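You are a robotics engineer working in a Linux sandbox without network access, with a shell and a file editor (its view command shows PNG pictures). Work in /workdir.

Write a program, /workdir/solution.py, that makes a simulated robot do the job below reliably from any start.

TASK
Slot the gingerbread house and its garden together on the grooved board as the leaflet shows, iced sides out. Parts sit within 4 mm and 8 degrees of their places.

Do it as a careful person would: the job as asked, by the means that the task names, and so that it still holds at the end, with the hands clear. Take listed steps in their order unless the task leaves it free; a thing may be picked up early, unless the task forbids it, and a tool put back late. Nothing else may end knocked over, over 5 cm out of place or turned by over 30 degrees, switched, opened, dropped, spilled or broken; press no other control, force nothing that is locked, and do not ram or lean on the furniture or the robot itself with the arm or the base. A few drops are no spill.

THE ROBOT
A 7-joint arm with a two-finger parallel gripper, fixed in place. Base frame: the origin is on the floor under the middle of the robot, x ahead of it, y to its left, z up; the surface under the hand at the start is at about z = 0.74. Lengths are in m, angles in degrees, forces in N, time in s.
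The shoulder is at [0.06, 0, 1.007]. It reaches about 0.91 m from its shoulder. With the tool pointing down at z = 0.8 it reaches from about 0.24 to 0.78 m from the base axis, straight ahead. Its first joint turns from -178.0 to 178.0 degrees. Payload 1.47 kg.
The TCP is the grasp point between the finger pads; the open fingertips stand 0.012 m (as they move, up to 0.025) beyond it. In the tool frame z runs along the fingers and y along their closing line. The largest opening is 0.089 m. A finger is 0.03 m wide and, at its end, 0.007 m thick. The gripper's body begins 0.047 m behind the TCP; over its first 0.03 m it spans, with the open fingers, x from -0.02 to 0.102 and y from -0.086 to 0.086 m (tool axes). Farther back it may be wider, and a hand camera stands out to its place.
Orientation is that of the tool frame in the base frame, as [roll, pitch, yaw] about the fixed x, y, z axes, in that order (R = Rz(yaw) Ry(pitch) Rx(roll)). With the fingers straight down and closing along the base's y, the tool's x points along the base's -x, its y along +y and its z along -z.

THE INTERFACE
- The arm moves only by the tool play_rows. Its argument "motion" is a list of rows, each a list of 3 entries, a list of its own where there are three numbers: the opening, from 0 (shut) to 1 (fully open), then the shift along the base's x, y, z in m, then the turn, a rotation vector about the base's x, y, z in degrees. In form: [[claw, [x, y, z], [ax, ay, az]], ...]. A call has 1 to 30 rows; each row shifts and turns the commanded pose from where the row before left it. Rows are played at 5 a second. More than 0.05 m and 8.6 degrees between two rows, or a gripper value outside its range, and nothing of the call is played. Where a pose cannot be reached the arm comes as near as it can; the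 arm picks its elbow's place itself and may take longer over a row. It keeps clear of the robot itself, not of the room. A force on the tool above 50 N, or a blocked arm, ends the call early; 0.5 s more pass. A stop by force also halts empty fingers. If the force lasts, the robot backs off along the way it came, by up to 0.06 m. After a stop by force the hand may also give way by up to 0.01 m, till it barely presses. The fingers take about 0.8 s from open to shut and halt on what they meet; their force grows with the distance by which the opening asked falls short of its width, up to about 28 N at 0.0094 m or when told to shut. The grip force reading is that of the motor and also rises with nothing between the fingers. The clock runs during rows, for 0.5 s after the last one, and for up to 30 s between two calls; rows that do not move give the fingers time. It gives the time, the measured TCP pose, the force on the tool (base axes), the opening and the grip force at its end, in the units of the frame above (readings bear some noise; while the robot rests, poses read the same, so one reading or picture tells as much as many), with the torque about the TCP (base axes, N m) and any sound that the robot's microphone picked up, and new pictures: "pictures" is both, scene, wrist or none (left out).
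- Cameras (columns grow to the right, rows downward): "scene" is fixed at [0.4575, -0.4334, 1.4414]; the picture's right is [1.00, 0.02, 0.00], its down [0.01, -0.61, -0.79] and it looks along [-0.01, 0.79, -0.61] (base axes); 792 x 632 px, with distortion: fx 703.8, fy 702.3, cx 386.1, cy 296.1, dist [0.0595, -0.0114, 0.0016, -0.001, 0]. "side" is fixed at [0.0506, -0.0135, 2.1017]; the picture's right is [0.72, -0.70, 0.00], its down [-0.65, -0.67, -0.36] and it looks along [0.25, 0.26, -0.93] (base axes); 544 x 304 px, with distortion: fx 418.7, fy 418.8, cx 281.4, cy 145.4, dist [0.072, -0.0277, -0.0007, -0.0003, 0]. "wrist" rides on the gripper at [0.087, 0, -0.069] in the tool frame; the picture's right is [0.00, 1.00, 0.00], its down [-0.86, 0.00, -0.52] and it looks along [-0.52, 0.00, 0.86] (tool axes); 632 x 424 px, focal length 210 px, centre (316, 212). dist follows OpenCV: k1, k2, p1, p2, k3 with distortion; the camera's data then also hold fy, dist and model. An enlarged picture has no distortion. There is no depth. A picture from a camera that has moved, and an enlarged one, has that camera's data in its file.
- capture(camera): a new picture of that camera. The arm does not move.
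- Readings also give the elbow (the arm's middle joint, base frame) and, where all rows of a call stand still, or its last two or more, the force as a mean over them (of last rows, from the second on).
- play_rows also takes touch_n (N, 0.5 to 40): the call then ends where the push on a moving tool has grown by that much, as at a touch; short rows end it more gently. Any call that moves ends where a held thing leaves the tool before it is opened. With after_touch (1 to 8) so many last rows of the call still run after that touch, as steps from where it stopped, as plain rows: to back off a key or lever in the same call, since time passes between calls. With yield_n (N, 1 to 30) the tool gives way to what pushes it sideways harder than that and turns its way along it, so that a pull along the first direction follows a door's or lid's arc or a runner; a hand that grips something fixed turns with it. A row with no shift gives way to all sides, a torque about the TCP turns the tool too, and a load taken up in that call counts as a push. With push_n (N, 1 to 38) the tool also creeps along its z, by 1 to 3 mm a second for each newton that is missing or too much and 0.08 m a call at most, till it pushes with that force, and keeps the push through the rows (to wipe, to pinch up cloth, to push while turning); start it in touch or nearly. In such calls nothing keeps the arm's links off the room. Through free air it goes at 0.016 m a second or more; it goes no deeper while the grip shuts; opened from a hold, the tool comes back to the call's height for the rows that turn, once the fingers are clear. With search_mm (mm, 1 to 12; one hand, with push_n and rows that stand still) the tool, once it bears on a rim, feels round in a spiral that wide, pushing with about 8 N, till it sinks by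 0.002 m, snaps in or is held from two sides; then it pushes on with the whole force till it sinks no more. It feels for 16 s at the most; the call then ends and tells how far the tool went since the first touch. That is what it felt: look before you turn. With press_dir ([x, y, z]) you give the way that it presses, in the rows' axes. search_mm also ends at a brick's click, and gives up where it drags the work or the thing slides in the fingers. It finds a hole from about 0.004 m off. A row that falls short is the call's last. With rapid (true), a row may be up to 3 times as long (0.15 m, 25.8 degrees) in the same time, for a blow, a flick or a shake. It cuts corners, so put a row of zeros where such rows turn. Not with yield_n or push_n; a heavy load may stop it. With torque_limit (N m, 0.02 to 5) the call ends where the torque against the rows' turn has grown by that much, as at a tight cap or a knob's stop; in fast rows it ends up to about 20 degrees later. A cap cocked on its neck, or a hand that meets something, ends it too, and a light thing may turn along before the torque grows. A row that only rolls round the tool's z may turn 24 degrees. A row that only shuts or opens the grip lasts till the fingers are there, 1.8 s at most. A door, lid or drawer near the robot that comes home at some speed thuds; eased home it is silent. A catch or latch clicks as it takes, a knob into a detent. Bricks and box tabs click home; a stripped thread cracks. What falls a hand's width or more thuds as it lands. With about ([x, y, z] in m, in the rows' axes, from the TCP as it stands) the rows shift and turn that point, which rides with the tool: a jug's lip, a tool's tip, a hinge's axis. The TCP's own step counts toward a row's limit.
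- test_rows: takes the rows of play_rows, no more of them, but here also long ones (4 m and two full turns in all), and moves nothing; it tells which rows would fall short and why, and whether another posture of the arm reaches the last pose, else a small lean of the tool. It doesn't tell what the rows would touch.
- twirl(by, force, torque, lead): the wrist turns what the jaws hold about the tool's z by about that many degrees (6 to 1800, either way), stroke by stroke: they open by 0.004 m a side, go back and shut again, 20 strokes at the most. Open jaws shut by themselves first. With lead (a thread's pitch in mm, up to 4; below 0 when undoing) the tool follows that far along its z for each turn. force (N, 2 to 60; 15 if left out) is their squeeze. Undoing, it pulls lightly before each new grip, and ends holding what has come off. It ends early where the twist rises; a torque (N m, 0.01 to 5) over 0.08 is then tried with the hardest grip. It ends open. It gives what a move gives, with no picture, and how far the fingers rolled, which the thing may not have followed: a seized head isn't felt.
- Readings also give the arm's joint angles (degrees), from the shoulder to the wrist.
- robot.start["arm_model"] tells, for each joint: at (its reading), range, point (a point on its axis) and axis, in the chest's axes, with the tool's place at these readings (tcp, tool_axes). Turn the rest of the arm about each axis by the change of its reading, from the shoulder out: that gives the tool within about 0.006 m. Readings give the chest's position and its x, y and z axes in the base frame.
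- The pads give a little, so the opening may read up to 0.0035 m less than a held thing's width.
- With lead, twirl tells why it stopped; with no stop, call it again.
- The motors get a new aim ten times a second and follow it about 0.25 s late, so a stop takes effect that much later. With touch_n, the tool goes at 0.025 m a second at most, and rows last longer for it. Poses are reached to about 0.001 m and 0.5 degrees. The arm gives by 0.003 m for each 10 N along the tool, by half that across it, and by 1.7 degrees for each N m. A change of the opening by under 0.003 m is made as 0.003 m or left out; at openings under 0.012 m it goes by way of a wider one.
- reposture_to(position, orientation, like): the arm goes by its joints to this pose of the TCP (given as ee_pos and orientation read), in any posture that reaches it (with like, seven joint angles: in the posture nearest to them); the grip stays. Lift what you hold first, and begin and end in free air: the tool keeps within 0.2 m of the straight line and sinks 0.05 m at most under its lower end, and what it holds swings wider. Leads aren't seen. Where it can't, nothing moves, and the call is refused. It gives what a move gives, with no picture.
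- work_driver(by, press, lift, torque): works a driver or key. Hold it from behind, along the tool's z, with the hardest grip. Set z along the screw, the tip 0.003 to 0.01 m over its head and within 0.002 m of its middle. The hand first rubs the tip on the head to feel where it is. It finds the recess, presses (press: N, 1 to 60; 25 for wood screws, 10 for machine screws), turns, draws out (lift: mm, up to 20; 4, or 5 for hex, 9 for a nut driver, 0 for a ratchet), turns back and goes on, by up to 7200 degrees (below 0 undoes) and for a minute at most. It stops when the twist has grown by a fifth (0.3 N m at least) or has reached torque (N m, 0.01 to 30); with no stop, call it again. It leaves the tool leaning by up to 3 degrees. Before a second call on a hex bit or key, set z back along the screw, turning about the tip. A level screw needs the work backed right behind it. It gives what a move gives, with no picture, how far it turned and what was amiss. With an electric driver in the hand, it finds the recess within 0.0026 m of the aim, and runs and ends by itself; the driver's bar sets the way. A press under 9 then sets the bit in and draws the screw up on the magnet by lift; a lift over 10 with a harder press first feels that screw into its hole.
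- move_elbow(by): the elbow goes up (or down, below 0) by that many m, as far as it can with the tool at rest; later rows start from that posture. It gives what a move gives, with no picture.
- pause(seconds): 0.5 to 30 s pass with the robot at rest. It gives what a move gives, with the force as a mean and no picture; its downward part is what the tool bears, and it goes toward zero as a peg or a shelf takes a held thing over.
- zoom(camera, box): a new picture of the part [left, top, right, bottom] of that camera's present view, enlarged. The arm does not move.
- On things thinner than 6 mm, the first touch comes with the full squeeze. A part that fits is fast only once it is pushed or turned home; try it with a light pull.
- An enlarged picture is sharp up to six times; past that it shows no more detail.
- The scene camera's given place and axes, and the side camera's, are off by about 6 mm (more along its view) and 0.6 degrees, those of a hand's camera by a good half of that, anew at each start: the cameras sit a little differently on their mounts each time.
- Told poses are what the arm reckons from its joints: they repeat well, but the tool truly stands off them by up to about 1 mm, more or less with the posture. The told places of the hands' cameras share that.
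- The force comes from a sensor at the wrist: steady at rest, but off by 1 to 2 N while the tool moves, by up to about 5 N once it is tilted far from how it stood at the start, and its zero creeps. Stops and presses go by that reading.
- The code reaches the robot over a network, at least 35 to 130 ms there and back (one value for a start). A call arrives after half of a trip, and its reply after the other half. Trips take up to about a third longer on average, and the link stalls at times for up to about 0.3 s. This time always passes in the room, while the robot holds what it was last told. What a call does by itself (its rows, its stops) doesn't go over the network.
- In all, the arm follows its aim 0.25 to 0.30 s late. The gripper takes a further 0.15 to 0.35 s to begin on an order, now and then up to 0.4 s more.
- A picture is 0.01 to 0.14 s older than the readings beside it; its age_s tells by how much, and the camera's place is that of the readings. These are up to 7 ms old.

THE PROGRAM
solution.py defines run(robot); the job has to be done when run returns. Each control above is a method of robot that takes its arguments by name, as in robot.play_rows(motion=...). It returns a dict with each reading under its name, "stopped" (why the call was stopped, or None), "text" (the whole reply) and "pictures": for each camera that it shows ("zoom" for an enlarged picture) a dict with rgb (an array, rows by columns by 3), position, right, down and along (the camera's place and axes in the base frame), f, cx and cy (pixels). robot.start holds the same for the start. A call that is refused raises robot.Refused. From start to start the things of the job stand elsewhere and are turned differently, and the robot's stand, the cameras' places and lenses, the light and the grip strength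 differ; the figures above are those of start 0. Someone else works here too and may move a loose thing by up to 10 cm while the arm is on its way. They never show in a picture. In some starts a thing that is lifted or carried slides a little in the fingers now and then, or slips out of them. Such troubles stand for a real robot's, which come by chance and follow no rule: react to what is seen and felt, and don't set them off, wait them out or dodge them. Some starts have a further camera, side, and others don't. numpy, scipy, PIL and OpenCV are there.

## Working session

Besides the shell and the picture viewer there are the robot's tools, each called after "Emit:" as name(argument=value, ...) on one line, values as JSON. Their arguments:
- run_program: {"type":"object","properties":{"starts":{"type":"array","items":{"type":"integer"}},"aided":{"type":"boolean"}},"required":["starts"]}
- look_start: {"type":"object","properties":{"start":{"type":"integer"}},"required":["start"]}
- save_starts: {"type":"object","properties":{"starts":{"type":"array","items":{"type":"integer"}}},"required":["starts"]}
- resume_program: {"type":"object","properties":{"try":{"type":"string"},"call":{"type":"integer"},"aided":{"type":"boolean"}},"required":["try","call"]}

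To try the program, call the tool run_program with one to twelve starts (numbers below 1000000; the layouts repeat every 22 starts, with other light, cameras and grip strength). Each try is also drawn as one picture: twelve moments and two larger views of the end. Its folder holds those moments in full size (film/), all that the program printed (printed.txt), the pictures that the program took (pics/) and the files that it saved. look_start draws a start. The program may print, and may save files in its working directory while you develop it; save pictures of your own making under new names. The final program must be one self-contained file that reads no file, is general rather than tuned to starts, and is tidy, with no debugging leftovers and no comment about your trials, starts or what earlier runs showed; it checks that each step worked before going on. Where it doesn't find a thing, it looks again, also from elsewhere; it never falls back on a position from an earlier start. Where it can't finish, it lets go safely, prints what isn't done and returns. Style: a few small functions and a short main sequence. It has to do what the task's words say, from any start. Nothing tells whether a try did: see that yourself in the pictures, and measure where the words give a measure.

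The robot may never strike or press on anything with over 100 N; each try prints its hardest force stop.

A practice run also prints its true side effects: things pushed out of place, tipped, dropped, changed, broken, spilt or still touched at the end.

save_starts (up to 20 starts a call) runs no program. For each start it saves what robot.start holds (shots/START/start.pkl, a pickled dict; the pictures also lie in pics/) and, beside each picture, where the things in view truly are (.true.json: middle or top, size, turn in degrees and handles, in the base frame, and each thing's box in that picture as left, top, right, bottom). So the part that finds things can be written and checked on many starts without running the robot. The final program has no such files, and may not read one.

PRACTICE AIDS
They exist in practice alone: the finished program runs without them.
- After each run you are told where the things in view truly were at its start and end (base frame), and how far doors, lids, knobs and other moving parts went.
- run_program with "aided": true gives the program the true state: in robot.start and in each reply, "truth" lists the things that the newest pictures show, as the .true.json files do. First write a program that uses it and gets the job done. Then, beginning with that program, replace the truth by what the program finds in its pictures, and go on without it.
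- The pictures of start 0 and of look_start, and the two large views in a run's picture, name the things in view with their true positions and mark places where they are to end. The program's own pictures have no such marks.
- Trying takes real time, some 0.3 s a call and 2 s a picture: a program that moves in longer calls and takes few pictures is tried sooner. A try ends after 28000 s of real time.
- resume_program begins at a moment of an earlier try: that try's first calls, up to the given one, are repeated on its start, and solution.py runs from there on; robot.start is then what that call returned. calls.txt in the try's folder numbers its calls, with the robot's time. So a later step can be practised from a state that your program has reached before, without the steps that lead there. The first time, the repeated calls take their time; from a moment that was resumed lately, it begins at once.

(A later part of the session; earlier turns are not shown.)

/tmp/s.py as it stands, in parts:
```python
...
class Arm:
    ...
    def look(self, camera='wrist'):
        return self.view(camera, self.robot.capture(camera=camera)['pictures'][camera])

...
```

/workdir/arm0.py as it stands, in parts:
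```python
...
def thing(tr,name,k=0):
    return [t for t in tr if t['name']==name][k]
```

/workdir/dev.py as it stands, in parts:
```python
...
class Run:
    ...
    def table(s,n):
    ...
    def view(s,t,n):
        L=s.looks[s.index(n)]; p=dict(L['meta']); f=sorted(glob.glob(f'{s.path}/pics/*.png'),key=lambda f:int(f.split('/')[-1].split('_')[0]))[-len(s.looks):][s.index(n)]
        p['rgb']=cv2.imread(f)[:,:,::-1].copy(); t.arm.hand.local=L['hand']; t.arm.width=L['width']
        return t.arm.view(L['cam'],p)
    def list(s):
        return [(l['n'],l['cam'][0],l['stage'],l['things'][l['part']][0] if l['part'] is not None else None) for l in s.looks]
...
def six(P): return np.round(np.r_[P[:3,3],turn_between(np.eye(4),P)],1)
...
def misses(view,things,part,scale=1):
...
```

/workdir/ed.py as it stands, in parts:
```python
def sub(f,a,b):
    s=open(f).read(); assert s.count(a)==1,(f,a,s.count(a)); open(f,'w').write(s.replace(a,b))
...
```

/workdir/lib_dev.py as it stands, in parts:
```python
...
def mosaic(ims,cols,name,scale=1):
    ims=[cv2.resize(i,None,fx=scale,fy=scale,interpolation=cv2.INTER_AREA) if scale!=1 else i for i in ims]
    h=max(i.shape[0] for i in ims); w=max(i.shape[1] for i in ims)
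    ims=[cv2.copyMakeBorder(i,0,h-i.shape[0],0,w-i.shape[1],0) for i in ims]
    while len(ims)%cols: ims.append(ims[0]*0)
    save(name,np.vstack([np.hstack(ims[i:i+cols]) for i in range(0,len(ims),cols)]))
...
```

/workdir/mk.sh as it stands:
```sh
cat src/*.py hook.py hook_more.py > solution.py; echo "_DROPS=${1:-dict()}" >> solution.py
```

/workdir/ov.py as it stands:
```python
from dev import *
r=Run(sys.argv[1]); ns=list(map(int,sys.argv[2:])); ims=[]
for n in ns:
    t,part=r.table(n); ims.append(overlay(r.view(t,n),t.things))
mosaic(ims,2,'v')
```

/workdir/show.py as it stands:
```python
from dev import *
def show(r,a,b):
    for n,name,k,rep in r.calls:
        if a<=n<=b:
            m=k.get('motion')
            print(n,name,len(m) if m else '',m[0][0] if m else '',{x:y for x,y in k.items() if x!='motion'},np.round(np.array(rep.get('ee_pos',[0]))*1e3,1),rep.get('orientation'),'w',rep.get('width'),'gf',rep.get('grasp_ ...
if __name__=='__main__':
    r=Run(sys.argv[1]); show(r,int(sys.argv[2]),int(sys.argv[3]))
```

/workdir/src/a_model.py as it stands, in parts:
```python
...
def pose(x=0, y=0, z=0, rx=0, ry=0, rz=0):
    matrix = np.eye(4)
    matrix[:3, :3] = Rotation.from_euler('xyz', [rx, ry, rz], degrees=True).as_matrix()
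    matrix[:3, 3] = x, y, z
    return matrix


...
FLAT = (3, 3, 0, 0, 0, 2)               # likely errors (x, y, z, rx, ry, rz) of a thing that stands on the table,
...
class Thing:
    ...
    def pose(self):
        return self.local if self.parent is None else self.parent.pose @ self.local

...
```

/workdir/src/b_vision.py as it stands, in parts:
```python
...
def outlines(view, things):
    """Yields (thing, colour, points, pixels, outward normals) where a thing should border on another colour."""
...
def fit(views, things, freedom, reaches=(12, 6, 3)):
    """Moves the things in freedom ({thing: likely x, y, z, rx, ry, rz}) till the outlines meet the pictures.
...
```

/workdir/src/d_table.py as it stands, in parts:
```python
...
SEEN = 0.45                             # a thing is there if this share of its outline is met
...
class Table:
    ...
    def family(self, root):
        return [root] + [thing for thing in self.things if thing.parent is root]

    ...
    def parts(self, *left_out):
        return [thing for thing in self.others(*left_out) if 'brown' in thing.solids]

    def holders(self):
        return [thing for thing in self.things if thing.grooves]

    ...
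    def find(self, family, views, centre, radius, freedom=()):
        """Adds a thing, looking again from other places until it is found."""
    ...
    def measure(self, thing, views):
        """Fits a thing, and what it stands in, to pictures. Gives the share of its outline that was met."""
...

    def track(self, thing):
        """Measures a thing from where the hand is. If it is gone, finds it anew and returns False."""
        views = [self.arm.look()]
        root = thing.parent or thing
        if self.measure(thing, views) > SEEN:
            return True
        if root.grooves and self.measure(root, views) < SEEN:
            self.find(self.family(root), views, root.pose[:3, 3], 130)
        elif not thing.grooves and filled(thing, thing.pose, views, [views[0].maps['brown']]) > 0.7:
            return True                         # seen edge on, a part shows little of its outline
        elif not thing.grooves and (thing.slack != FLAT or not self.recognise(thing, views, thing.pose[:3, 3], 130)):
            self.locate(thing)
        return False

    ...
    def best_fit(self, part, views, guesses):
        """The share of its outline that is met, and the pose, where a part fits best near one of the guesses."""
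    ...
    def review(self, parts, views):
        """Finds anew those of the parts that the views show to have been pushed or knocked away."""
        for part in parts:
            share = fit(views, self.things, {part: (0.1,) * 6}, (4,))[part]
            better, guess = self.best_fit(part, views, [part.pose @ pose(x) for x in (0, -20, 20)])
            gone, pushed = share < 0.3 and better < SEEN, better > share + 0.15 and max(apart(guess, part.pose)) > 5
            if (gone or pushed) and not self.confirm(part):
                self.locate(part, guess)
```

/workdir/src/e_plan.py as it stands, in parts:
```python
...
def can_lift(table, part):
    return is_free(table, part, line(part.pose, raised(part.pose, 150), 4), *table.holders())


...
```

```bash
cd /workdir && cat src/e_plan.py
```

```text
# ---------------------------------------------------------------- grips, and where they can lead

Grip = collections.namedtuple('Grip', 'cost tool width opening edgewise')       # tool: its pose in the part's frame
Spot = collections.namedtuple('Spot', 'parent local depth')                     # depth: how far a part goes in there
GROOVE = 12                             # the depth of a spot between rails
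HOOKED = 10                             # and of one in the gables' hooks
STAND = 14                              # a roof's lean when it is stood in the hooks
PINCHES = {                             # across which axis, width and middle there, starts and length of usable edge
    'gable': (0, 75.6, 0, [89.5], 8), 'short tree': (0, 49, 0, [27], 7), 'tall tree': (0, 52, 0, [26], 8),
    'wall': (2, 78, 39, [-60, -35, -10, 20, 45], 20), 'roof': (2, 85, 42.5, [-60, -35, -10, 20, 45], 25),
    'fence': (0, 64, 0, [17], 13), 'dog': (0, 60, 2, [37], 9)}


def roof_pose(side, lean):
    """A roof in the board's frame with its foot in the hooks of one side, leaning inward."""
    up_slope = THICK * math.sin(math.radians(45 - lean)) / math.sqrt(2)
    corner = pose(0, up_slope - HOOK[0], HOOK[1] + up_slope)
    return HOUSE @ pose(rz=90 * side) @ corner @ pose(rx=-lean) @ pose(y=-THICK / 2)


STEPS = (('window gable', HOUSE @ pose(y=42, rz=180), GROOVE),        # part, its place, how deep it goes in
         ('door gable', HOUSE @ pose(y=-42), GROOVE),
         ('wall', HOUSE @ pose(x=-42, rz=-90), 100),
         ('wall', HOUSE @ pose(x=42, rz=90), 100),
         ('roof', roof_pose(-1, 45), HOOKED),
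         ('roof', roof_pose(1, 45), HOOKED),
         ('chimney', HOUSE @ pose(y=25, z=130.3), 10),
         ('short tree', pose(98, 45), GROOVE),
         ('tall tree', pose(98, 45, rz=90), 67),
         ('fence', pose(-105, -80), GROOVE),
         ('fence', pose(15, -80), GROOVE),
         ('dog', pose(100, -50), GROOVE))


def alike(part):
    """The turns that leave a part looking as it did."""
    if part.kind == 'roof':
        return [np.eye(4), pose(z=85, ry=180)]
    return [np.eye(4)] + [pose(rz=180)] * (part.kind not in (*ONE_SIDED, 'dog'))


def lean_of(at):
    return math.degrees(math.asin(np.clip(at[2, 1], -1, 1)))


def tipped(part, at, lean):
    """The pose of a part that stands on an edge when it is tipped, within the play of a groove, to lean so far."""
    axis = np.cross(at[:3, 1], UP) / norm(at[:2, 1])
    foot = min(moved(at, part.cloud * (1, 0, 1)), key=lambda point: point[2])
    leaning = turned(at, (lean - lean_of(at)) * axis, foot + 6.5 * np.cross(axis, at[:3, 1]))
    return raised(leaning, (abs(lean) - abs(lean_of(at))) / 16)


def face_grips(kind):
    """Grips on a part's faces, from all round its rim."""
    for heading, tilt in itertools.product((0, 90) if kind == 'chimney' else (0,), range(-180, 180, 10)):
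        solid = moved(pose(rz=-heading), make_part(kind, np.eye(4)).solids['brown'][0])
        outline = solid[0, :, ::2] if heading == 0 else [(-12, 0), (12, 0), (12, 42), (-12, 42)]
        width = np.ptp(solid[..., 1])
        face = np.insert(inside(outline, 2), 1, 0, 1)
        axes = pose(ry=tilt) @ DOWN
        x, _, z = moved(inv(axes), face).T
        slides = np.arange(0, 45, 2)[:, None] * (axes[2] if abs(tilt) <= 50 else (0, 0, -1, 0))
        for shift in range(-140, 141, 5 if abs(tilt) <= 50 else 10):
            under = np.abs(x - slides[:, :1] - shift) < 16
            for overlap in (18, 20, 23, 26, 30, 36, 43, 50) * under[0].any().item():
                tip = z[under[0]].min() + overlap
                held = under & (z - slides[:, 2:3] < tip)
                reserve = 2 * (held.sum(1) > 30).sum()                 # how far the part may slide and still be held
                if held[0].sum() > 70:
                    lever = (face[held[0]].mean(0) - face.mean(0)) @ pose(ry=round(tilt / 101) * 90)[:3, 0]
                    cost = (lever / 15) ** 2 + (200 / held[0].sum()) ** 2 + (45 / reserve) ** 2
                    yield Grip(cost, pose(rz=heading) @ axes @ pose(shift, 0, tip - TIP), width, width + 20, False)


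def edge_grips(kind):
    """Grips on two edges of a part that lies flat, with the fingertips as deep as its lower face."""
    axis, width, middle, places, length = PINCHES[kind]
    pad = np.array([(x, 0, tip_at(width) - z) for x in range(-15, 16) for z in range(20)])
    for side, pitch, place in itertools.product((1, -1), range(-60, 61, 5), places):
        frame = shifted(np.eye(4), np.eye(3)[axis] * middle)
        frame[:3, 0], frame[:3, 2] = np.eye(3)[2 - axis], (0, side, 0)
        frame[:3, 1] = np.cross(frame[:3, 2], frame[:3, 0])
        x, _, z = moved(pose(ry=pitch), pad).T
        first = x[z > z.max() - THICK].min()
        shallow = z.max() - z[x <= first + length].max()
        tool = frame @ pose(place - first, 0, THICK / 2 - z.max(), ry=pitch)
        yield Grip(40 + axis * (place / 30) ** 2 / 2 + 2 * shallow ** 2, tool, width, min(width + 12, OPEN), True)


@functools.cache
def grips(kind):
    found = [*face_grips(kind), *(edge_grips(kind) if kind in PINCHES else ())]
    return found + [grip._replace(tool=grip.tool @ pose(rz=180)) for grip in found]


def awkwardness(tools):
    stretch, roll = posture(raised(tools, 12))
    tilt = np.degrees(np.arccos(-tools[..., 2, 2].clip(-1, 1)))
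    strains = (tilt / 28, (stretch - 600) / 20, (170 + 2 * tilt - stretch) / 20, (np.abs(roll) - 130) / 15)
    possible = (tilt < 66) & (125 + 1.4 * tilt < stretch) & (stretch < STRETCH) & (np.abs(roll) < 160)
    return np.where(possible, sum(strain.clip(0) ** 2 for strain in strains), np.inf)


def crowding(tools, opening, cloud):
    """The cost of how narrowly the hand passes things at these poses."""
    gap = 10
    for tool in tools:
        gap = min(gap, clearance(tool, opening, cloud))
        if gap < 3:
            return math.inf
    return (10 - gap) ** 2 / 8


def pose_of(spot):
    return spot.local if spot.parent is None else spot.parent.pose @ spot.local


def left_at(part, spot):
    """The pose that a part takes when it is let go at a spot; a tall one tips as far as a rack lets it."""
    at = pose_of(spot)
    if spot.parent is None:
        return flattened(part, at)
    tall = spot.parent.name == 'rack' and moved(at, part.middle)[2] > TABLE_Z + 50
    return tipped(part, at, np.clip(2.4 * lean_of(at), -12, 12)) if tall else at


def ways_to_take(part, at):
    """Yields grips from above, each with the pose into which the shutting fingers bring the part."""
    standing = abs(lean_of(at)) < 16 and part.kind != 'chimney'
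    for frame in [at] + [tipped(part, at, lean) for lean in (-8, 0, 8) if standing and abs(lean - lean_of(at)) > 3]:
        effort = abs(lean_of(frame) - lean_of(at)) / 2
        for grip in grips(part.kind):
            if frame[2, :3] @ grip.tool[:3, 2] < -0.4 and not (grip.edgewise and abs(frame[2, 1]) < 0.75):
                opening = min(OPEN, grip.opening + 2 * norm((frame - at) @ grip.tool[:, 3]))
                yield grip._replace(cost=grip.cost + effort, opening=opening), frame


def moves(table, part, at, spots):
    """Yields the ways to bring a part from a pose to one of the spots, best first: grip, tool pose there, spot."""
    picks = list(ways_to_take(part, at))
    tools = np.array([grip.tool for grip, _ in picks]).reshape(-1, 4, 4)
    starts = np.array([frame for _, frame in picks]).reshape(-1, 4, 4) @ tools
    ends = np.array([pose_of(spot) for spot in spots]).reshape(-1, 1, 4, 4) @ tools
    costs = [grip.cost for grip, _ in picks] + awkwardness(starts) + awkwardness(ends)
    costs[np.outer([spot.depth > GROOVE for spot in spots], [grip.edgewise for grip, _ in picks]) > 0] = math.inf
    around = functools.cache(lambda j: table.cloud(pose_of(spots[j]), part))
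    here = table.cloud(at, part)
    with_part = np.vstack([here, moved(at, part.cloud)])

    @functools.cache
    def at_start(i):
        grip = picks[i][0]
        if any(max(apart(grip.tool, other.tool)) < 9 for other in part.missed):
            return math.inf
        if grip.edgewise:
            return crowding(way_up(raised(starts[i], 5), upward(starts[i])), grip.opening, here)
        cost = crowding(way_up(raised(starts[i], 2), upward(starts[i])), grip.opening, with_part)
        return cost + (cost < math.inf and crowding(way_up(starts[i]), grip.width, here) / 4)

    queue = sorted((costs[j, i], False, j, i) for j, i in np.argwhere(costs < math.inf))
    hopeless = set()
    while queue:
        cost, checked, j, i = heapq.heappop(queue)
        grip = picks[i][0]
        if checked:
            yield grip, starts[i], spots[j]
        elif i not in hopeless:
            end = raised(ends[j, i], 5 * grip.edgewise)
            cost += crowding([end], grip.width, around(j))
            if cost < math.inf and at_start(i) == math.inf:
                hopeless.add(i)
            elif cost < math.inf:
                cost += at_start(i) + crowding(way_up(end), min(grip.opening, grip.width + 12), around(j))
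                if cost < math.inf:
                    heapq.heappush(queue, (cost, True, j, i))


def entries(table, part, place, depth):
    """The spots at which a part may be set down to end at its place."""
    if part.kind == 'roof':
        place = roof_pose(np.sign(place[0, 3] - HOUSE[0, 3]), STAND)
    if part.kind == 'fence':
        place = tipped(part, place, 4)          # away from the eaves
    return [Spot(table.board, place @ turn, depth) for turn in alike(part)]


def stands(table, part, turns):
    """Spots in free grooves, for a part that is turned in its plane by one of these angles."""
    spots = []
    for thing, turn in itertools.product(table.holders(), turns):
        others = cKDTree(table.cloud(thing.pose, part, thing))
        corners = moved(pose(ry=turn), part.solids['brown'][0][0])
        foot = corners[corners[:, 2] < corners[:, 2].min() + 5]
        standing = pose(-foot[:, 0].mean(), 0, -foot[:, 2].min(), ry=turn)
        for (groove, room), heading, lean in itertools.product(thing.grooves, (0, 180), (-5, 5)):
            spot = Spot(thing, tipped(part, groove @ pose(rz=heading) @ standing, lean), GROOVE)
            if np.ptp(foot[:, 0]) < 2 * room and others.query(moved(pose_of(spot), part.cloud[::3]))[0].min() > 10:
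                spots.append(spot)
    return spots


def free_places(table, part):
    """Places on the bare table that have room for a part, the handiest first."""
    size = norm(part.cloud - part.middle, axis=1).max()
    things = cKDTree(table.cloud(table.board.pose, part, radius=900)[:, :2])
    places = level_grid(SHOULDER, 750, 20)[..., :2].reshape(-1, 2).astype(float)
    margins = [cv2.pointPolygonTest(table.corners, place, True) - 15 for place in places]
    spare = np.minimum(things.query(places)[0], margins) - size
    worth = np.where(spare > 0, np.minimum(spare, 60) - np.abs(norm(places - SHOULDER[:2], axis=1) - 530) / 4, -np.inf)
    chosen = []
    while len(chosen) < 10 and worth.max() > -60:
        chosen.append(places[worth.argmax()])
        worth[norm(places - chosen[-1], axis=1) < 70] = -np.inf
    return chosen


def beds(table, part, leans, turn=0):
    """Spots on the bare table, for a part that is turned so in its plane and leans by one of these angles."""
    spots = []
    for place, lean, heading in itertools.product(free_places(table, part), leans, range(0, 360, 30)):
        lying = pose(rx=lean, rz=heading) @ pose(ry=turn) @ pose(*-part.middle)
        spots.append(Spot(None, shifted(lying, (*place, TABLE_Z - moved(lying, part.cloud)[:, 2].min())), 0))
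    return spots


def stages(table, part, place, depth):
    """Yields groups of spots, from the part's place back to those that only bring it a step nearer."""
    yield entries(table, part, place, depth)
    yield beds(table, part, [0]) if part.kind == 'chimney' else stands(table, part, [0] + [180] * (part.kind == 'roof'))
    if part.kind in ('wall', 'roof'):
        yield stands(table, part, (90, -90))
    yield beds(table, part, (90, -90))
    if part.kind != 'chimney':                  # one that stands on its side is leant over and let lie down
        yield beds(table, part, (30, -30), math.degrees(math.atan2(-part.pose[2, 0], part.pose[2, 2])))


def intruders(part, at, cloud):
    """How many of the points lie well within a part at a pose."""
    points = moved(inv(at), cloud)
    points = points[(np.abs(points - part.middle) < (80, part.cloud[:, 1].max() - 1, 70)).all(1)]
    outline = np.float32(OUTLINES[part.kind])
    return sum(cv2.pointPolygonTest(outline, point, True) > 2 for point in points[:, ::2].tolist())


def is_free(table, part, way, *left_out):
    """Whether a part can pass through these poses without running into anything."""
    cloud = table.cloud(part.pose, part, *left_out)
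    return max(intruders(part, at, cloud) for at in way) <= intruders(part, part.pose, cloud) + 1


def can_lift(table, part):
    return is_free(table, part, line(part.pose, raised(part.pose, 150), 4), *table.holders())


def plan(table, part, place, depth, away_from=None):
    """The best move to the part's place, or else to a spot from which it can be gripped better; None if it has none.

    With away_from, the move only clears the part off the board and away from that point."""
    nearer = []
    for spots in stages(table, part, place, depth):
        if away_from is not None:
            spots = [spot for spot in spots if spot.parent is not table.board
                     and norm(moved(pose_of(spot), part.middle) - away_from) > 130]
        tried = []
        for grip, start, spot in itertools.islice(moves(table, part, part.pose, spots), 300):
            if sum(spot is other for other in tried) >= (1 if any(nearer) else 6):
                continue
            tried.append(spot)
            onward = (next(moves(table, part, left_at(part, spot), group), None) for group in nearer)
            if (not any(nearer) or any(onward)) and table.arm.can_go(start, pose_of(spot) @ grip.tool):
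                return grip, start, spot
        nearer.append(spots)
    return None


def room(table, part, at):
    """The gap, up to 12, that the hand can keep in gripping a part at a pose; less for poor grips or under eaves."""
    cloud, points, choice = table.cloud(at, part), moved(at, part.cloud), grips(part.kind)
    tools = at @ np.array([grip.tool for grip in choice])
    costs = awkwardness(tools) + [grip.cost + 99 * (part.kind in PINCHES and not grip.edgewise) for grip in choice]
    gap = lambda i: min(clearance(raised(tools[i], z), choice[i].opening, cloud, TABLE_Z - 10) for z in (5, 50))
    roofed = cKDTree(cloud[cloud[:, 2] > points[:, 2].max(), :2]).query(points[:, :2])[0].min() < 3
    return max(min(12, gap(i)) - costs[i] / 4 for i in np.argsort(costs)[:48:3]) - 10 * roofed


def drags(table, part):
    """The poses to which a lying part can be slid in a straight line, those with the most room first."""
    things = cKDTree(table.cloud(part.pose, part, radius=500)[:, :2])
    margin = lambda at: cv2.pointPolygonTest(table.corners, moved(at, part.middle)[:2].tolist(), True)
    stuck = [(end - start)[:3, 3] for start, end in part.dragged
             if norm(moved(start - part.pose, part.middle)) < 10]
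    found = []
    for heading in range(0, 360, 10):
        at, direction = part.pose, pose(rz=heading)[:3, 0]
        if any(direction @ shift > 0.8 * norm(shift) for shift in stuck):
            continue
        for distance in range(20, 250, 20):
            before, at = at, shifted(at, 20 * direction)
            if things.query(moved(at, part.cloud[::3])[:, :2])[0].min() > 5:
                at = flattened(part, at)
            if margin(at) < min(80, margin(before)) or not is_free(table, part, line(before, at, 4)):
                break
            visits = sum(norm(moved(start - at, part.middle)) < 40 for start, _ in part.dragged)
            found.append((distance / 50 + 3 * visits - room(table, part, at), at))
    return [at for _, at in sorted(found, key=lambda option: option[0])]


def plan_drag(table, part):
    """Where shut fingertips can press on a lying part to slide it into the open, and its pose then; or None."""
    if moved(part.pose, part.middle)[2] > TABLE_Z + 50 or abs(lean_of(part.pose)) < 30 and part.kind != 'chimney':
        return None
    face = part.middle + (0, math.copysign(part.cloud[:, 1].max(), part.pose[2, 1]), 0)
    axes = np.array([pose(rz=bearing) @ pose(ry=tilt) @ pose(rz=roll - bearing) @ DOWN @ pose(z=-TIP)
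                     for tilt in (0, 20, 40, 55) for bearing in range(0, 360, 30 if tilt else 360)
                     for roll in range(0, 360, 30)])
    cloud = table.cloud(part.pose, part, radius=500)
    for end in drags(table, part)[:10]:
        first, last = (shifted(axes, moved(at, face) + 12 * UP) for at in (part.pose, end))
        costs = awkwardness(first) + awkwardness(last)
        for i in np.argsort(costs)[:np.isfinite(costs).sum()]:
            back = -axes[i, :3, 2]
            way = [*way_up(first[i], back), *line(first[i], last[i], 25), *way_up(last[i], back)]
            if all(clearance(tool, 10, cloud) > 5 for tool in way):
                return first[i], end
    return None
```

```bash
cd /workdir && python - <<'E'
from dev import *
r=Run('041_start30'); print([x for x in r.list() if x[0]>185])
r=Run('041_start47'); print([x for x in r.list() if x[0]>380])
E
python show.py 041_start30 186 233 | cut -c1-200
```

```text
[(187, 'w', 'take', 'wall'), (194, 'w', 'carry', 'wall'), (195, 'w', 'carry', 'wall'), (197, 'w', 'carry', 'wall'), (199, 'w', 'carry', 'wall'), (201, 'w', 'carry', 'wall'), (203, 'w', 'carry', 'wall'), (205, 'w', 'carry', 'wall'), (207, 'w', 'carry', 'wall'), (209, 'w', 'carry', 'wall'), (210, 'w', 'carry', 'wall'), (212, 'w', 'carry', 'wall'), (214, 'w', 'carry', 'wall'), (216, 'w', 'carry', 'wall'), (218, 'w', 'carry', 'wall'), (220, 'w', 'carry', 'wall'), (222, 'w', 'carry', 'wall'), (224, 'w', 'carry', 'wall'), (226, 'w', 'carry', 'wall'), (228, 'w', 'carry', 'wall')]
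[(382, 'w', 'locate', 'fence'), (384, 'w', 'locate', 'fence'), (386, 'w', 'locate', 'fence'), (388, 'w', 'review', 'fence'), (390, 'w', 'review', 'fence'), (392, 'w', 'review', 'fence'), (394, 'w', 'review', 'fence'), (396, 'w', 'locate', 'fence'), (398, 'w', 'locate', 'fence'), (400, 'w', 'locate', 'fence'), (402, 'w', 'locate', 'fence'), (404, 'w', 'locate', 'fence'), (406, 'w', 'locate', 'fence'), (408, 'w', 'locate', 'fence'), (410, 'w', 'locate', 'fence'), (412, 'w', 'locate', 'fence'), (414, 'w', 'locate', 'fence'), (416, 'w', 'locate', 'fence'), (418, 'w', 'locate', 'fence'), (420, 'w', 'locate', 'fence'), (422, 'w', 'locate', 'fence'), (424, 'w', 'locate', 'fence'), (426, 'w', 'locate', 'fence')]
186 play_rows 2 1.0 {} [ 385.1 -111.6  828.9] [171.9, -14.5, 117.6] w 0.0888 gf 0.0 F [0.2, 0.2, 0.2] None [51.7, -26.2, -80.3, 147.6, -15.1, 45.3, -131.0]
187 capture   {'camera': 'wrist'} [0.] None w None gf None F None None None
188 play_rows 12 1.0 {} [ 390.7 -107.8  780.9] [171.5, -14.4, 117.7] w 0.0888 gf 0.0 F [0.3, 0.1, 0.1] None [70.5, -24.6, -100.4, 148.7, -16.0, 35.3, -132.1]
189 play_rows 20 1.0 {'touch_n': 3} [ 392.9 -107.2  767.7] [171.5, -14.4, 117.7] w 0.0888 gf 0.0 F [0.3, 0.0, 0.2] None [76.2, -25.7, -106.5, 148.4, -17.9, 33.1, -131.0]
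190 play_rows 3 1.0 {} [ 392.5 -108.8  772.2] [171.5, -14.4, 117.7] w 0.0888 gf 0.1 F [0.1, 0.0, 0.1] None [74.4, -25.4, -104.7, 148.3, -17.4, 34.0, -131.4]
191 play_rows 3 0.78 {} [ 393.1 -109.1  773.8] [171.2, -14.3, 117.7] w 0.0739 gf 13.5 F [0.6, -0.5, 3.4] None [73.7, -25.4, -104.0, 148.4, -17.2, 34.0, -131.6]
192 play_rows 6 0.78 {} [ 391.1 -109.5  785.7] [171.3, -14.3, 117.7] w 0.0736 gf 12.6 F [0.3, 0.0, -0.5] None [68.5, -23.9, -98.3, 148.7, -14.7, 36.0, -133.1]
193 play_rows 30 0.78 {} [429.7 116.4 887.1] [180.0, 64.8, 5.6] w 0.0736 gf 12.6 F [-1.0, -1.1, 3.0] None [49.8, 64.8, -62.6, 73.8, 33.1, 134.8, -25.3]
194 capture   {'camera': 'wrist'} [0.] None w None gf None F None None None
195 capture   {'camera': 'wrist'} [0.] None w None gf None F None None None
196 play_rows 28 0.78 {} [ 352.8 -150.6 1050.3] [179.8, -28.0, -27.2] w 0.0736 gf 12.5 F [-0.2, 0.1, -1.0] None [94.6, 71.7, -144.7, 150.3, 52.1, 75.3, -42.8]
197 capture   {'camera': 'wrist'} [0.] None w None gf None F None None None
198 play_rows 13 0.78 {} [ 374.4  100.6 1050.1] [-179.8, -27.8, 17.4] w 0.0736 gf 13.1 F [0.2, 0.5, -1.2] None [115.2, 88.5, -142.7, 147.7, 66.1, 98.9, -54.5]
199 capture   {'camera': 'wrist'} [0.] None w None gf None F None None None
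200 play_rows 13 0.78 {} [ 211.1  292.9 1050. ] [180.0, -28.0, 62.9] w 0.0736 gf 12.2 F [0.4, 0.6, -1.0] None [117.7, 112.6, -158.7, 145.1, 81.6, 141.5, -66.5]
201 capture   {'camera': 'wrist'} [0.] None w None gf None F None None None
202 play_rows 12 0.78 {} [ 438.1  243.9 1049.3] [180.0, -40.0, 32.8] w 0.0736 gf 12.8 F [0.2, 1.0, -1.2] None [114.1, 97.8, -131.2, 142.0, 96.6, 99.5, -53.0]
203 capture   {'camera': 'wrist'} [0.] None w None gf None F None None None
204 play_rows 8 0.78 {} [ 489.   137.5 1050.1] [-179.8, -39.8, 17.7] w 0.0736 gf 12.5 F [0.3, 1.0, -1.4] None [102.0, 93.7, -129.9, 141.6, 94.1, 95.2, -53.5]
205 capture   {'camera': 'wrist'} [0.] None w None gf None F None None None
206 play_rows 8 0.78 {} [ 509.4   21.7 1049.9] [179.9, -39.8, 2.9] w 0.0736 gf 13.3 F [0.1, 0.9, -1.6] None [89.7, 90.7, -128.9, 141.7, 92.3, 91.5, -53.7]
207 capture   {'camera': 'wrist'} [0.] None w None gf None F None None None
208 play_rows 29 0.78 {} [435.  117.1 888.7] [179.7, 60.9, 5.6] w 0.0736 gf 12.3 F [-0.9, -0.9, 2.7] None [55.8, 80.2, -85.6, 73.0, 45.6, 142.7, -39.3]
209 capture   {'camera': 'wrist'} [0.] None w None gf None F None None None
210 capture   {'camera': 'wrist'} [0.] None w None gf None F None None None
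211 play_rows 27 0.78 {} [ 353.  -150.6 1050.2] [179.9, -27.9, -27.1] w 0.0736 gf 12.4 F [-0.2, 0.2, -1.0] None [72.6, 86.9, -142.6, 147.9, 64.8, 96.4, -53.8]
212 capture   {'camera': 'wrist'} [0.] None w None gf None F None None None
213 play_rows 13 0.78 {} [ 374.6  100.9 1050.5] [-179.9, -27.8, 17.4] w 0.0736 gf 13.2 F [0.2, 0.5, -1.3] None [102.0, 97.6, -145.5, 146.4, 71.8, 112.8, -59.0]
214 capture   {'camera': 'wrist'} [0.] None w None gf None F None None None
215 play_rows 13 0.78 {} [ 211.1  293.8 1049.9] [-179.8, -28.3, 62.7] w 0.0736 gf 12.2 F [0.5, 0.5, -0.8] None [117.5, 112.8, -158.8, 145.3, 82.0, 141.7, -66.1]
216 capture   {'camera': 'wrist'} [0.] None w None gf None F None None None
217 play_rows 12 0.78 {} [ 438.8  243.5 1049.8] [179.8, -39.9, 32.8] w 0.0736 gf 12.9 F [0.4, 1.0, -1.3] None [113.9, 97.7, -131.2, 141.8, 96.4, 99.5, -53.1]
218 capture   {'camera': 'wrist'} [0.] None w None gf None F None None None
219 play_rows 8 0.78 {} [ 488.8  137.5 1049.5] [180.0, -39.8, 17.8] w 0.0736 gf 12.8 F [0.2, 1.1, -1.5] None [101.7, 94.4, -130.0, 141.7, 94.4, 95.6, -53.3]
220 capture   {'camera': 'wrist'} [0.] None w None gf None F None None None
221 play_rows 8 0.78 {} [ 509.3   21.5 1049.8] [-179.7, -40.0, 2.6] w 0.0736 gf 12.4 F [0.1, 0.9, -1.4] None [90.0, 90.3, -128.8, 141.8, 92.3, 91.1, -53.7]
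222 capture   {'camera': 'wrist'} [0.] None w None gf None F None None None
223 play_rows 17 0.78 {} [ 331.3 -293.5 1050. ] [179.8, -35.1, -47.3] w 0.0736 gf 12.9 F [-0.3, -0.1, -0.7] None [55.0, 78.9, -132.9, 145.6, 74.9, 80.5, -51.7]
224 capture   {'camera': 'wrist'} [0.] None w None gf None F None None None
225 play_rows 19 0.78 {} [ 440.9  122.2 1049.6] [179.9, -34.9, 17.8] w 0.0736 gf 12.7 F [0.3, 0.6, -1.4] None [103.6, 95.1, -136.1, 144.6, 84.8, 101.6, -55.0]
226 capture   {'camera': 'wrist'} [0.] None w None gf None F None None None
227 play_rows 12 0.78 {} [ 318.2  305.2 1050.2] [-179.9, -35.2, 49.7] w 0.0736 gf 12.5 F [0.4, 0.7, -1.0] None [117.9, 109.7, -144.3, 144.8, 94.7, 122.5, -55.1]
228 capture   {'camera': 'wrist'} [0.] None w None gf None F None None None
229 play_rows 24 0.78 {} [ 669.8  249.8 1050.6] [-179.9, -34.8, 22.2] w 0.0736 gf 12.7 F [0.3, 0.8, -1.4] None [76.9, 85.6, -117.9, 97.2, 105.5, 91.1, -39.6]
230 play_rows 30 0.78 {'touch_n': 4} [670.4 250.  902.1] [-179.9, -34.8, 22.2] w 0.0736 gf 12.4 F [0.4, 0.7, -1.3] None [83.4, 97.5, -104.6, 107.6, 117.1, 80.9, -43.6]
231 play_rows 30 0.78 {'touch_n': 4} [670.6 249.7 763.4] [-179.9, -35.0, 22.2] w 0.0736 gf 12.4 F [-0.1, 0.5, 0.2] stopped in row 30: the force on the tool changed b [85.5, 96.5, -84.5, 105.9, 124.1, 
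232 play_rows 3 0.98 {} [670.6 249.6 763.4] [-179.9, -35.0, 22.2] w 0.0871 gf 0.1 F [0.4, 0.6, -0.9] None [85.5, 96.5, -84.5, 105.9, 124.1, 62.2, -50.5]
233 play_rows 8 0.98 {} [669.9 249.6 823.4] [-179.9, -35.0, 22.2] w 0.0871 gf 0.0 F [0.4, 0.7, -1.0] None [86.0, 92.0, -89.9, 107.7, 117.8, 66.1, -49.4]
```

```bash
cd /workdir && python ov.py 041_start30 187 194 195 197
```

```text
(no output)
```

View /workdir/pics/v.png

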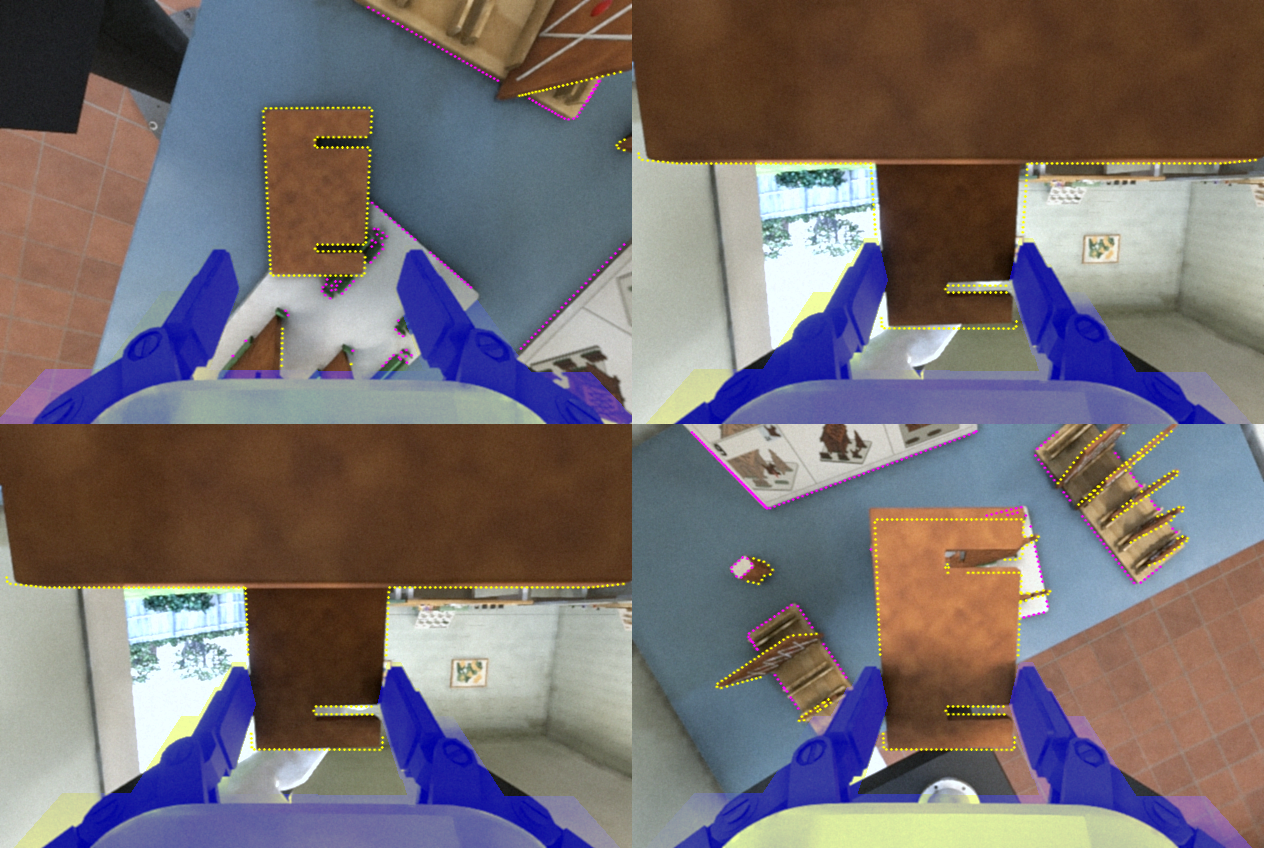

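```bash
cd /workdir && cat > t_v.py <<'E'
from dev import *
r=Run('041_start47'); print([x for x in r.list() if 366<x[0]<396])
t,part=r.table(388)
views=[r.view(t,n) for n in (372,374,376,378)]
for p in t.parts():
    if p.parent is t.board or p.parent is None:
        share = fit(views, t.things, {p: (0.1,) * 6}, (4,))[p]
        better, guess = t.best_fit(p, views, [p.pose @ pose(x) for x in (0, -20, 20)])
        print(p.name, '%.2f %.2f'%(share,better), six(inv(p.pose)@guess), p.pose[:3,3].round())
t,part=r.table(388)
wall=min([p for p in t.parts() if p.name=='wall'],key=lambda p:norm(p.pose[:2,3]-(459,44)))
vs=[r.view(t,n) for n in (388,390,392,394)]
mosaic([misses(v,t.things,wall) for v in vs],2,'v')
E
python t_v.py
```

```text
[(372, 'w', 'locate', 'fence'), (374, 'w', 'locate', 'fence'), (376, 'w', 'locate', 'fence'), (378, 'w', 'locate', 'fence'), (380, 'w', 'locate', 'fence'), (382, 'w', 'locate', 'fence'), (384, 'w', 'locate', 'fence'), (386, 'w', 'locate', 'fence'), (388, 'w', 'review', 'fence'), (390, 'w', 'review', 'fence'), (392, 'w', 'review', 'fence'), (394, 'w', 'review', 'fence')]
short tree 0.74 0.79 [ 1.1  0.3 -1.   0.7 -0.  -0.4] [ 568. -107.  750.]
tall tree 0.67 0.85 [ 1.1  0.8  0.8  2.  -0.6  2.8] [ 568. -107.  750.]
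wall 0.38 0.67 [21.8  0.3 -1.7  0.5 -4.5  0.2] [501. -29. 750.]
roof 0.77 0.81 [ 0.3  0.4 -0.6  1.1  0.1  0.4] [512. -48. 825.]
window gable 0.74 0.86 [-0.2 -1.1 -1.8 -0.   0.3  0.3] [516.  28. 750.]
fence 0.80 0.84 [ 0.3  0.4 -0.3  2.1 -0.4 -0.1] [360.  41. 753.]
wall 0.54 0.54 [ 0.   0.2  0.  -0.   0.3  0.3] [459.  44. 750.]
roof 0.70 0.77 [-0.9 -0.   1.2  0.5 -0.1  0. ] [448.  63. 825.]
door gable 0.78 0.83 [ 0.9  1.2 -0.1  1.3  0.1  0.6] [443. -13. 750.]
chimney 0.55 0.82 [ 0.9  0.1 -0.5 -1.5 -1.2  0.1] [502.  20. 880.]
```

View /workdir/pics/v.png

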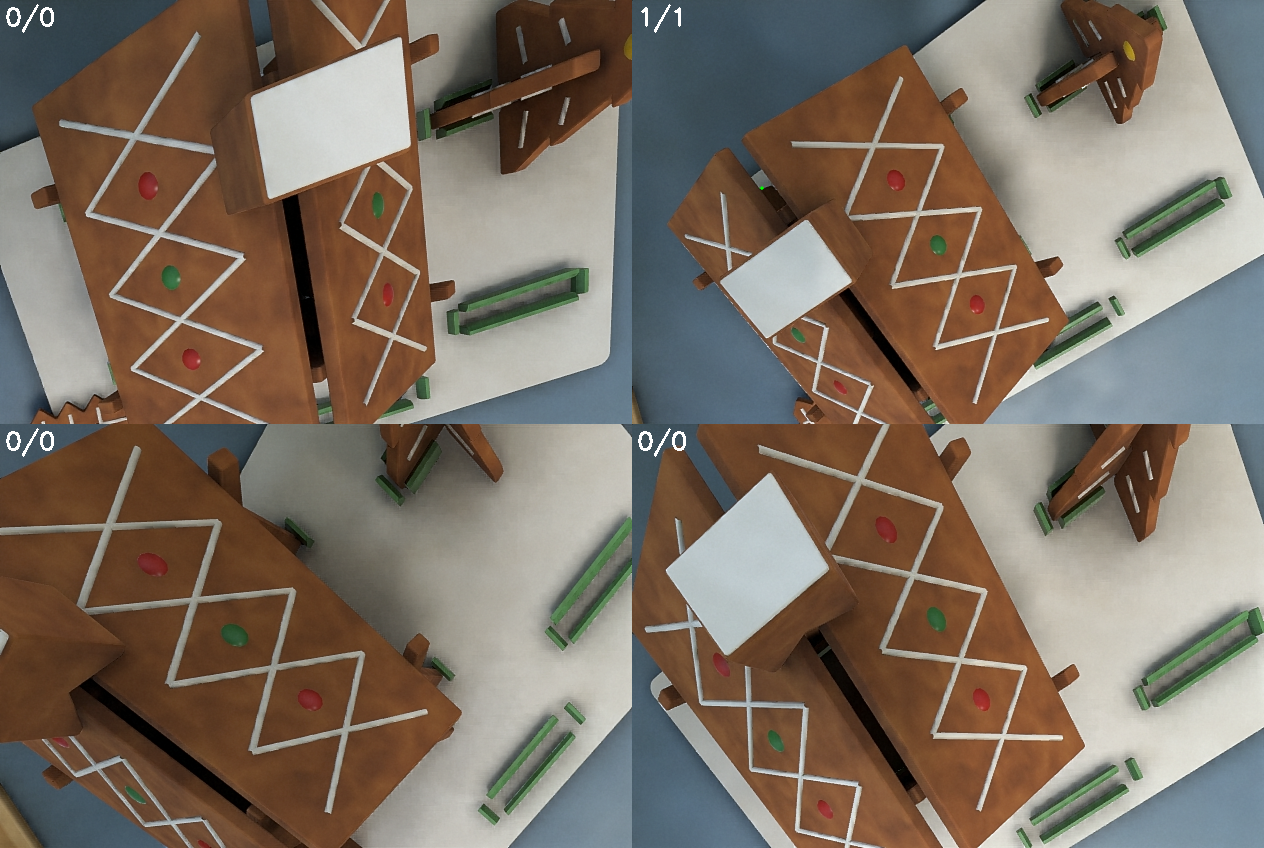

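```bash
cd /workdir && cat ed.py && cat > t_v.py <<'E'
from dev import *
r=Run('041_start30')
t,part=r.table(203)
rack=min([h for h in t.holders() if h.name=='rack'],key=lambda h:norm(h.pose[:2,3]-(420,115)))
cnt=lambda v,th: sum(len(p) for o,_,p,_,_ in outlines(v,t.things) if o is th)
for ns in ((195,),(197,199,201),(203,205,207),(210,),(218,220,222),(224,226,228)):
    t,part=r.table(ns[0])
    rack=min([h for h in t.holders() if h.name=='rack'],key=lambda h:norm(h.pose[:2,3]-(420,115)))
    vs=[r.view(t,n) for n in ns]
    print(ns,[cnt(v,rack) for v in vs],{k.name:round(v,2) for k,v in fit(vs,t.things,{rack:FLAT},(3,3)).items()})
r=Run('041_start47')
t,part=r.table(388)
print([(p.name,can_lift(t,p)) for p in t.parts() if p.parent is t.board])
E
python t_v.py
```

```text
def sub(f,a,b):
    s=open(f).read(); assert s.count(a)==1,(f,a,s.count(a)); open(f,'w').write(s.replace(a,b))
def between(f,a,b,new):
    s=open(f).read(); i=s.index(a); j=s.index(b,i) if b else len(s); open(f,'w').write(s[:i]+new+s[j:])
A,B,C,D,E,F=['src/'+x for x in ('a_model.py','b_vision.py','c_arm.py','d_table.py','e_plan.py','f_job.py')]
(195,) [0] {'rack': 0.4, 'fence': 0.4, 'dog': 0.4, 'roof': np.float64(0.93)}
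(197, 199, 201) [43, 71, 34] {'rack': np.float64(0.51), 'fence': np.float64(0.2), 'dog': np.float64(0.63), 'roof': np.float64(0.57)}
(203, 205, 207) [45, 62, 12] {'rack': np.float64(0.39), 'fence': np.float64(0.54), 'dog': np.float64(0.79), 'roof': np.float64(0.15)}
(210,) [0] {'rack': 0.4, 'fence': 0.4, 'dog': 0.4, 'roof': np.float64(0.94)}
(218, 220, 222) [46, 62, 11] {'rack': np.float64(0.38), 'fence': np.float64(0.5), 'dog': np.float64(0.75), 'roof': np.float64(0.18)}
(224, 226, 228) [25, 67, 34] {'rack': np.float64(0.43), 'fence': np.float64(0.4), 'dog': np.float64(0.21), 'roof': np.float64(0.53)}
[('short tree', False), ('tall tree', True), ('wall', False), ('roof', False), ('window gable', False), ('wall', False), ('roof', False), ('door gable', False), ('chimney', True)]
```

```bash
cd /workdir && python ov.py 041_start30 199 203 205 226
```

```text
(no output)
```

View /workdir/pics/v.png

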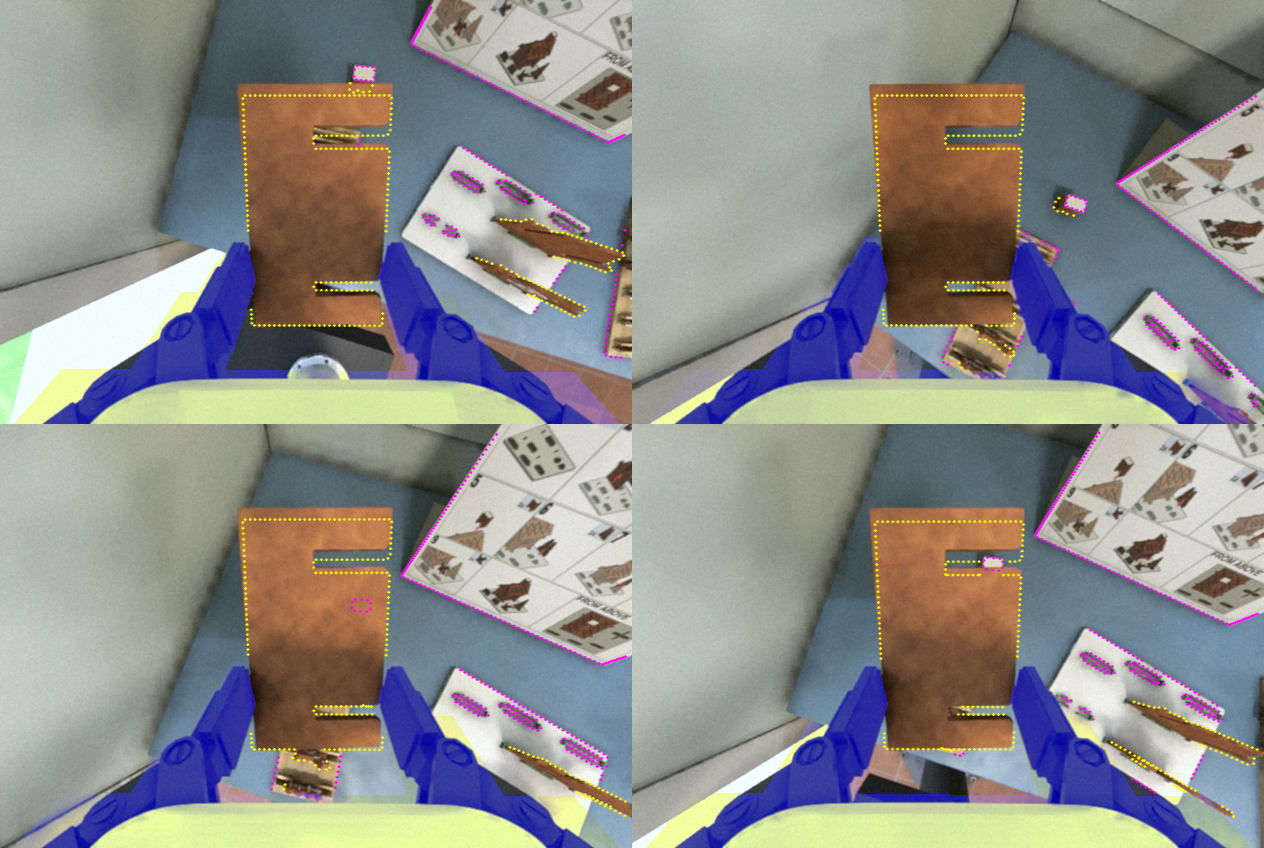

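```bash
cd /workdir && python - <<'E'
from ed import *
sub(D,'''        if self.measure(thing, views) > SEEN:
            return True
        if root.grooves and self.measure(root, views) < SEEN:
            self.find(self.family(root), views, root.pose[:3, 3], 130)
''','''        if self.measure(thing, views) > SEEN or thing.grooves and self.hidden(thing, views[0]):
            return True
        if root.grooves and not self.hidden(root, views[0]) and self.measure(root, views) < SEEN:
            self.find(self.family(root), views + [self.arm.look('scene')], root.pose[:3, 3], 130)
''')
sub(D,'''    def track(self, thing):
''','''    def hidden(self, thing, view):
        """Whether a view is too blocked to tell anything about a thing."""
        return sum(len(points) for shown, _, points, _, _ in outlines(view, self.things) if shown is thing) < 20

    def track(self, thing):
''')
sub(D,'''        for part in parts:
            share = fit(views''','''        for part in parts:
            if part.kind == 'wall' and part.parent is self.board and not can_lift(self, part):
                continue                        # the roof hides it, and locks it in
            share = fit(views''')
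E
cat > t_v.py <<'E'
from dev import *
# how much outline do holders / parts show in the tracking looks of past runs, and what shares do they get
import os
rows=[]
for d in sorted(glob.glob('/workdir/runs/039*')+glob.glob('/workdir/runs/041*')+glob.glob('/workdir/runs/038*')):
    if not os.path.exists(d+'/looks.pkl'): continue
    r=Run(d); out=[]
    for n,cam,stage,name in r.list():
        if stage=='carry' and cam=='w':
            t,part=r.table(n); v=r.view(t,n)
            h=min(t.holders(),key=lambda h:norm(h.pose[:2,3]-t.arm.hand.pose[:2,3]))
            out.append('%s%d'%(h.name[0],sum(len(p) for o,_,p,_,_ in outlines(v,t.things) if o is h)))
    print(d[-11:],*out)
E
python t_v.py
```

```text
038_start30 b288 r30 r28 b161 r0 r0 b29 r1 r36 r22 r15 r12 r0 r0 b38 r1 r34 r22 r14 r11 r0 r0 b42 r2 r35 r22 r14 r13 r0 r74 b327 b315 r44 r44 b134 b257
038_start46 b336 b223 b218 b316 b116 b399 b89 b325 b224 b222 b172 b184 b197 b68
038_start49 r59 b191 b195 b130 b360 b163 b163 r23 r23 b274 b328 b134 b400 b133 b280 b230 r81 r81 b225 b63 b119 b119 b245 b65
038_start51 b386 b270 b328 b118 r61 r62 b108 r77 r76 b378 b94 b152 b156 b62 b248 b249 b236 b63
039_start66 b247 b178 b328 b132 b397 b143 b274 b204 b56 b58 b130 b179
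039_start67 b318 b291 b277 b133 b129 b156 b105 b105 b215 b94 b172 b229 b58
039_start68 b319 b256 b324 b118 b396 b100 b272 b216 b209 b172 b224 b59
039_start69 b316 b259 b127 b124 b155 b98 b105 b231 b94 b60 b235 b62
039_start70 b401 b294 b332 b135 b420 b142 b182 b221 b96 b190 b237 b62
039_start71 b330 b271 b335 b321 b402 b134 b281 b226 b221 b177 b235 b66
041_start30 b288 r63 b292 b292 b255 r0 r0 b29 r2 r34 r21 r14 r12 r0 r0 b32 r1 r36 r22 r15 r11 b81 r3 r34
041_start44 b255 b257 b353 b353 b313 b128 b403 b133 b49 b142 b142 r74 r74 b214 b63 b133 b182
041_start47 b310 b265 b132 r65 r66 b151 b153 r56 r56 b119 b102 b159 b94
041_start53 b276 b283 b283 b310 r54 r54 r76 b126 b396 b90 b101 b245 b291 b61 b134 b186
```

```bash
cd /workdir && sh mk.sh '(0.33,0,12)'
```

```text
(no output)
```

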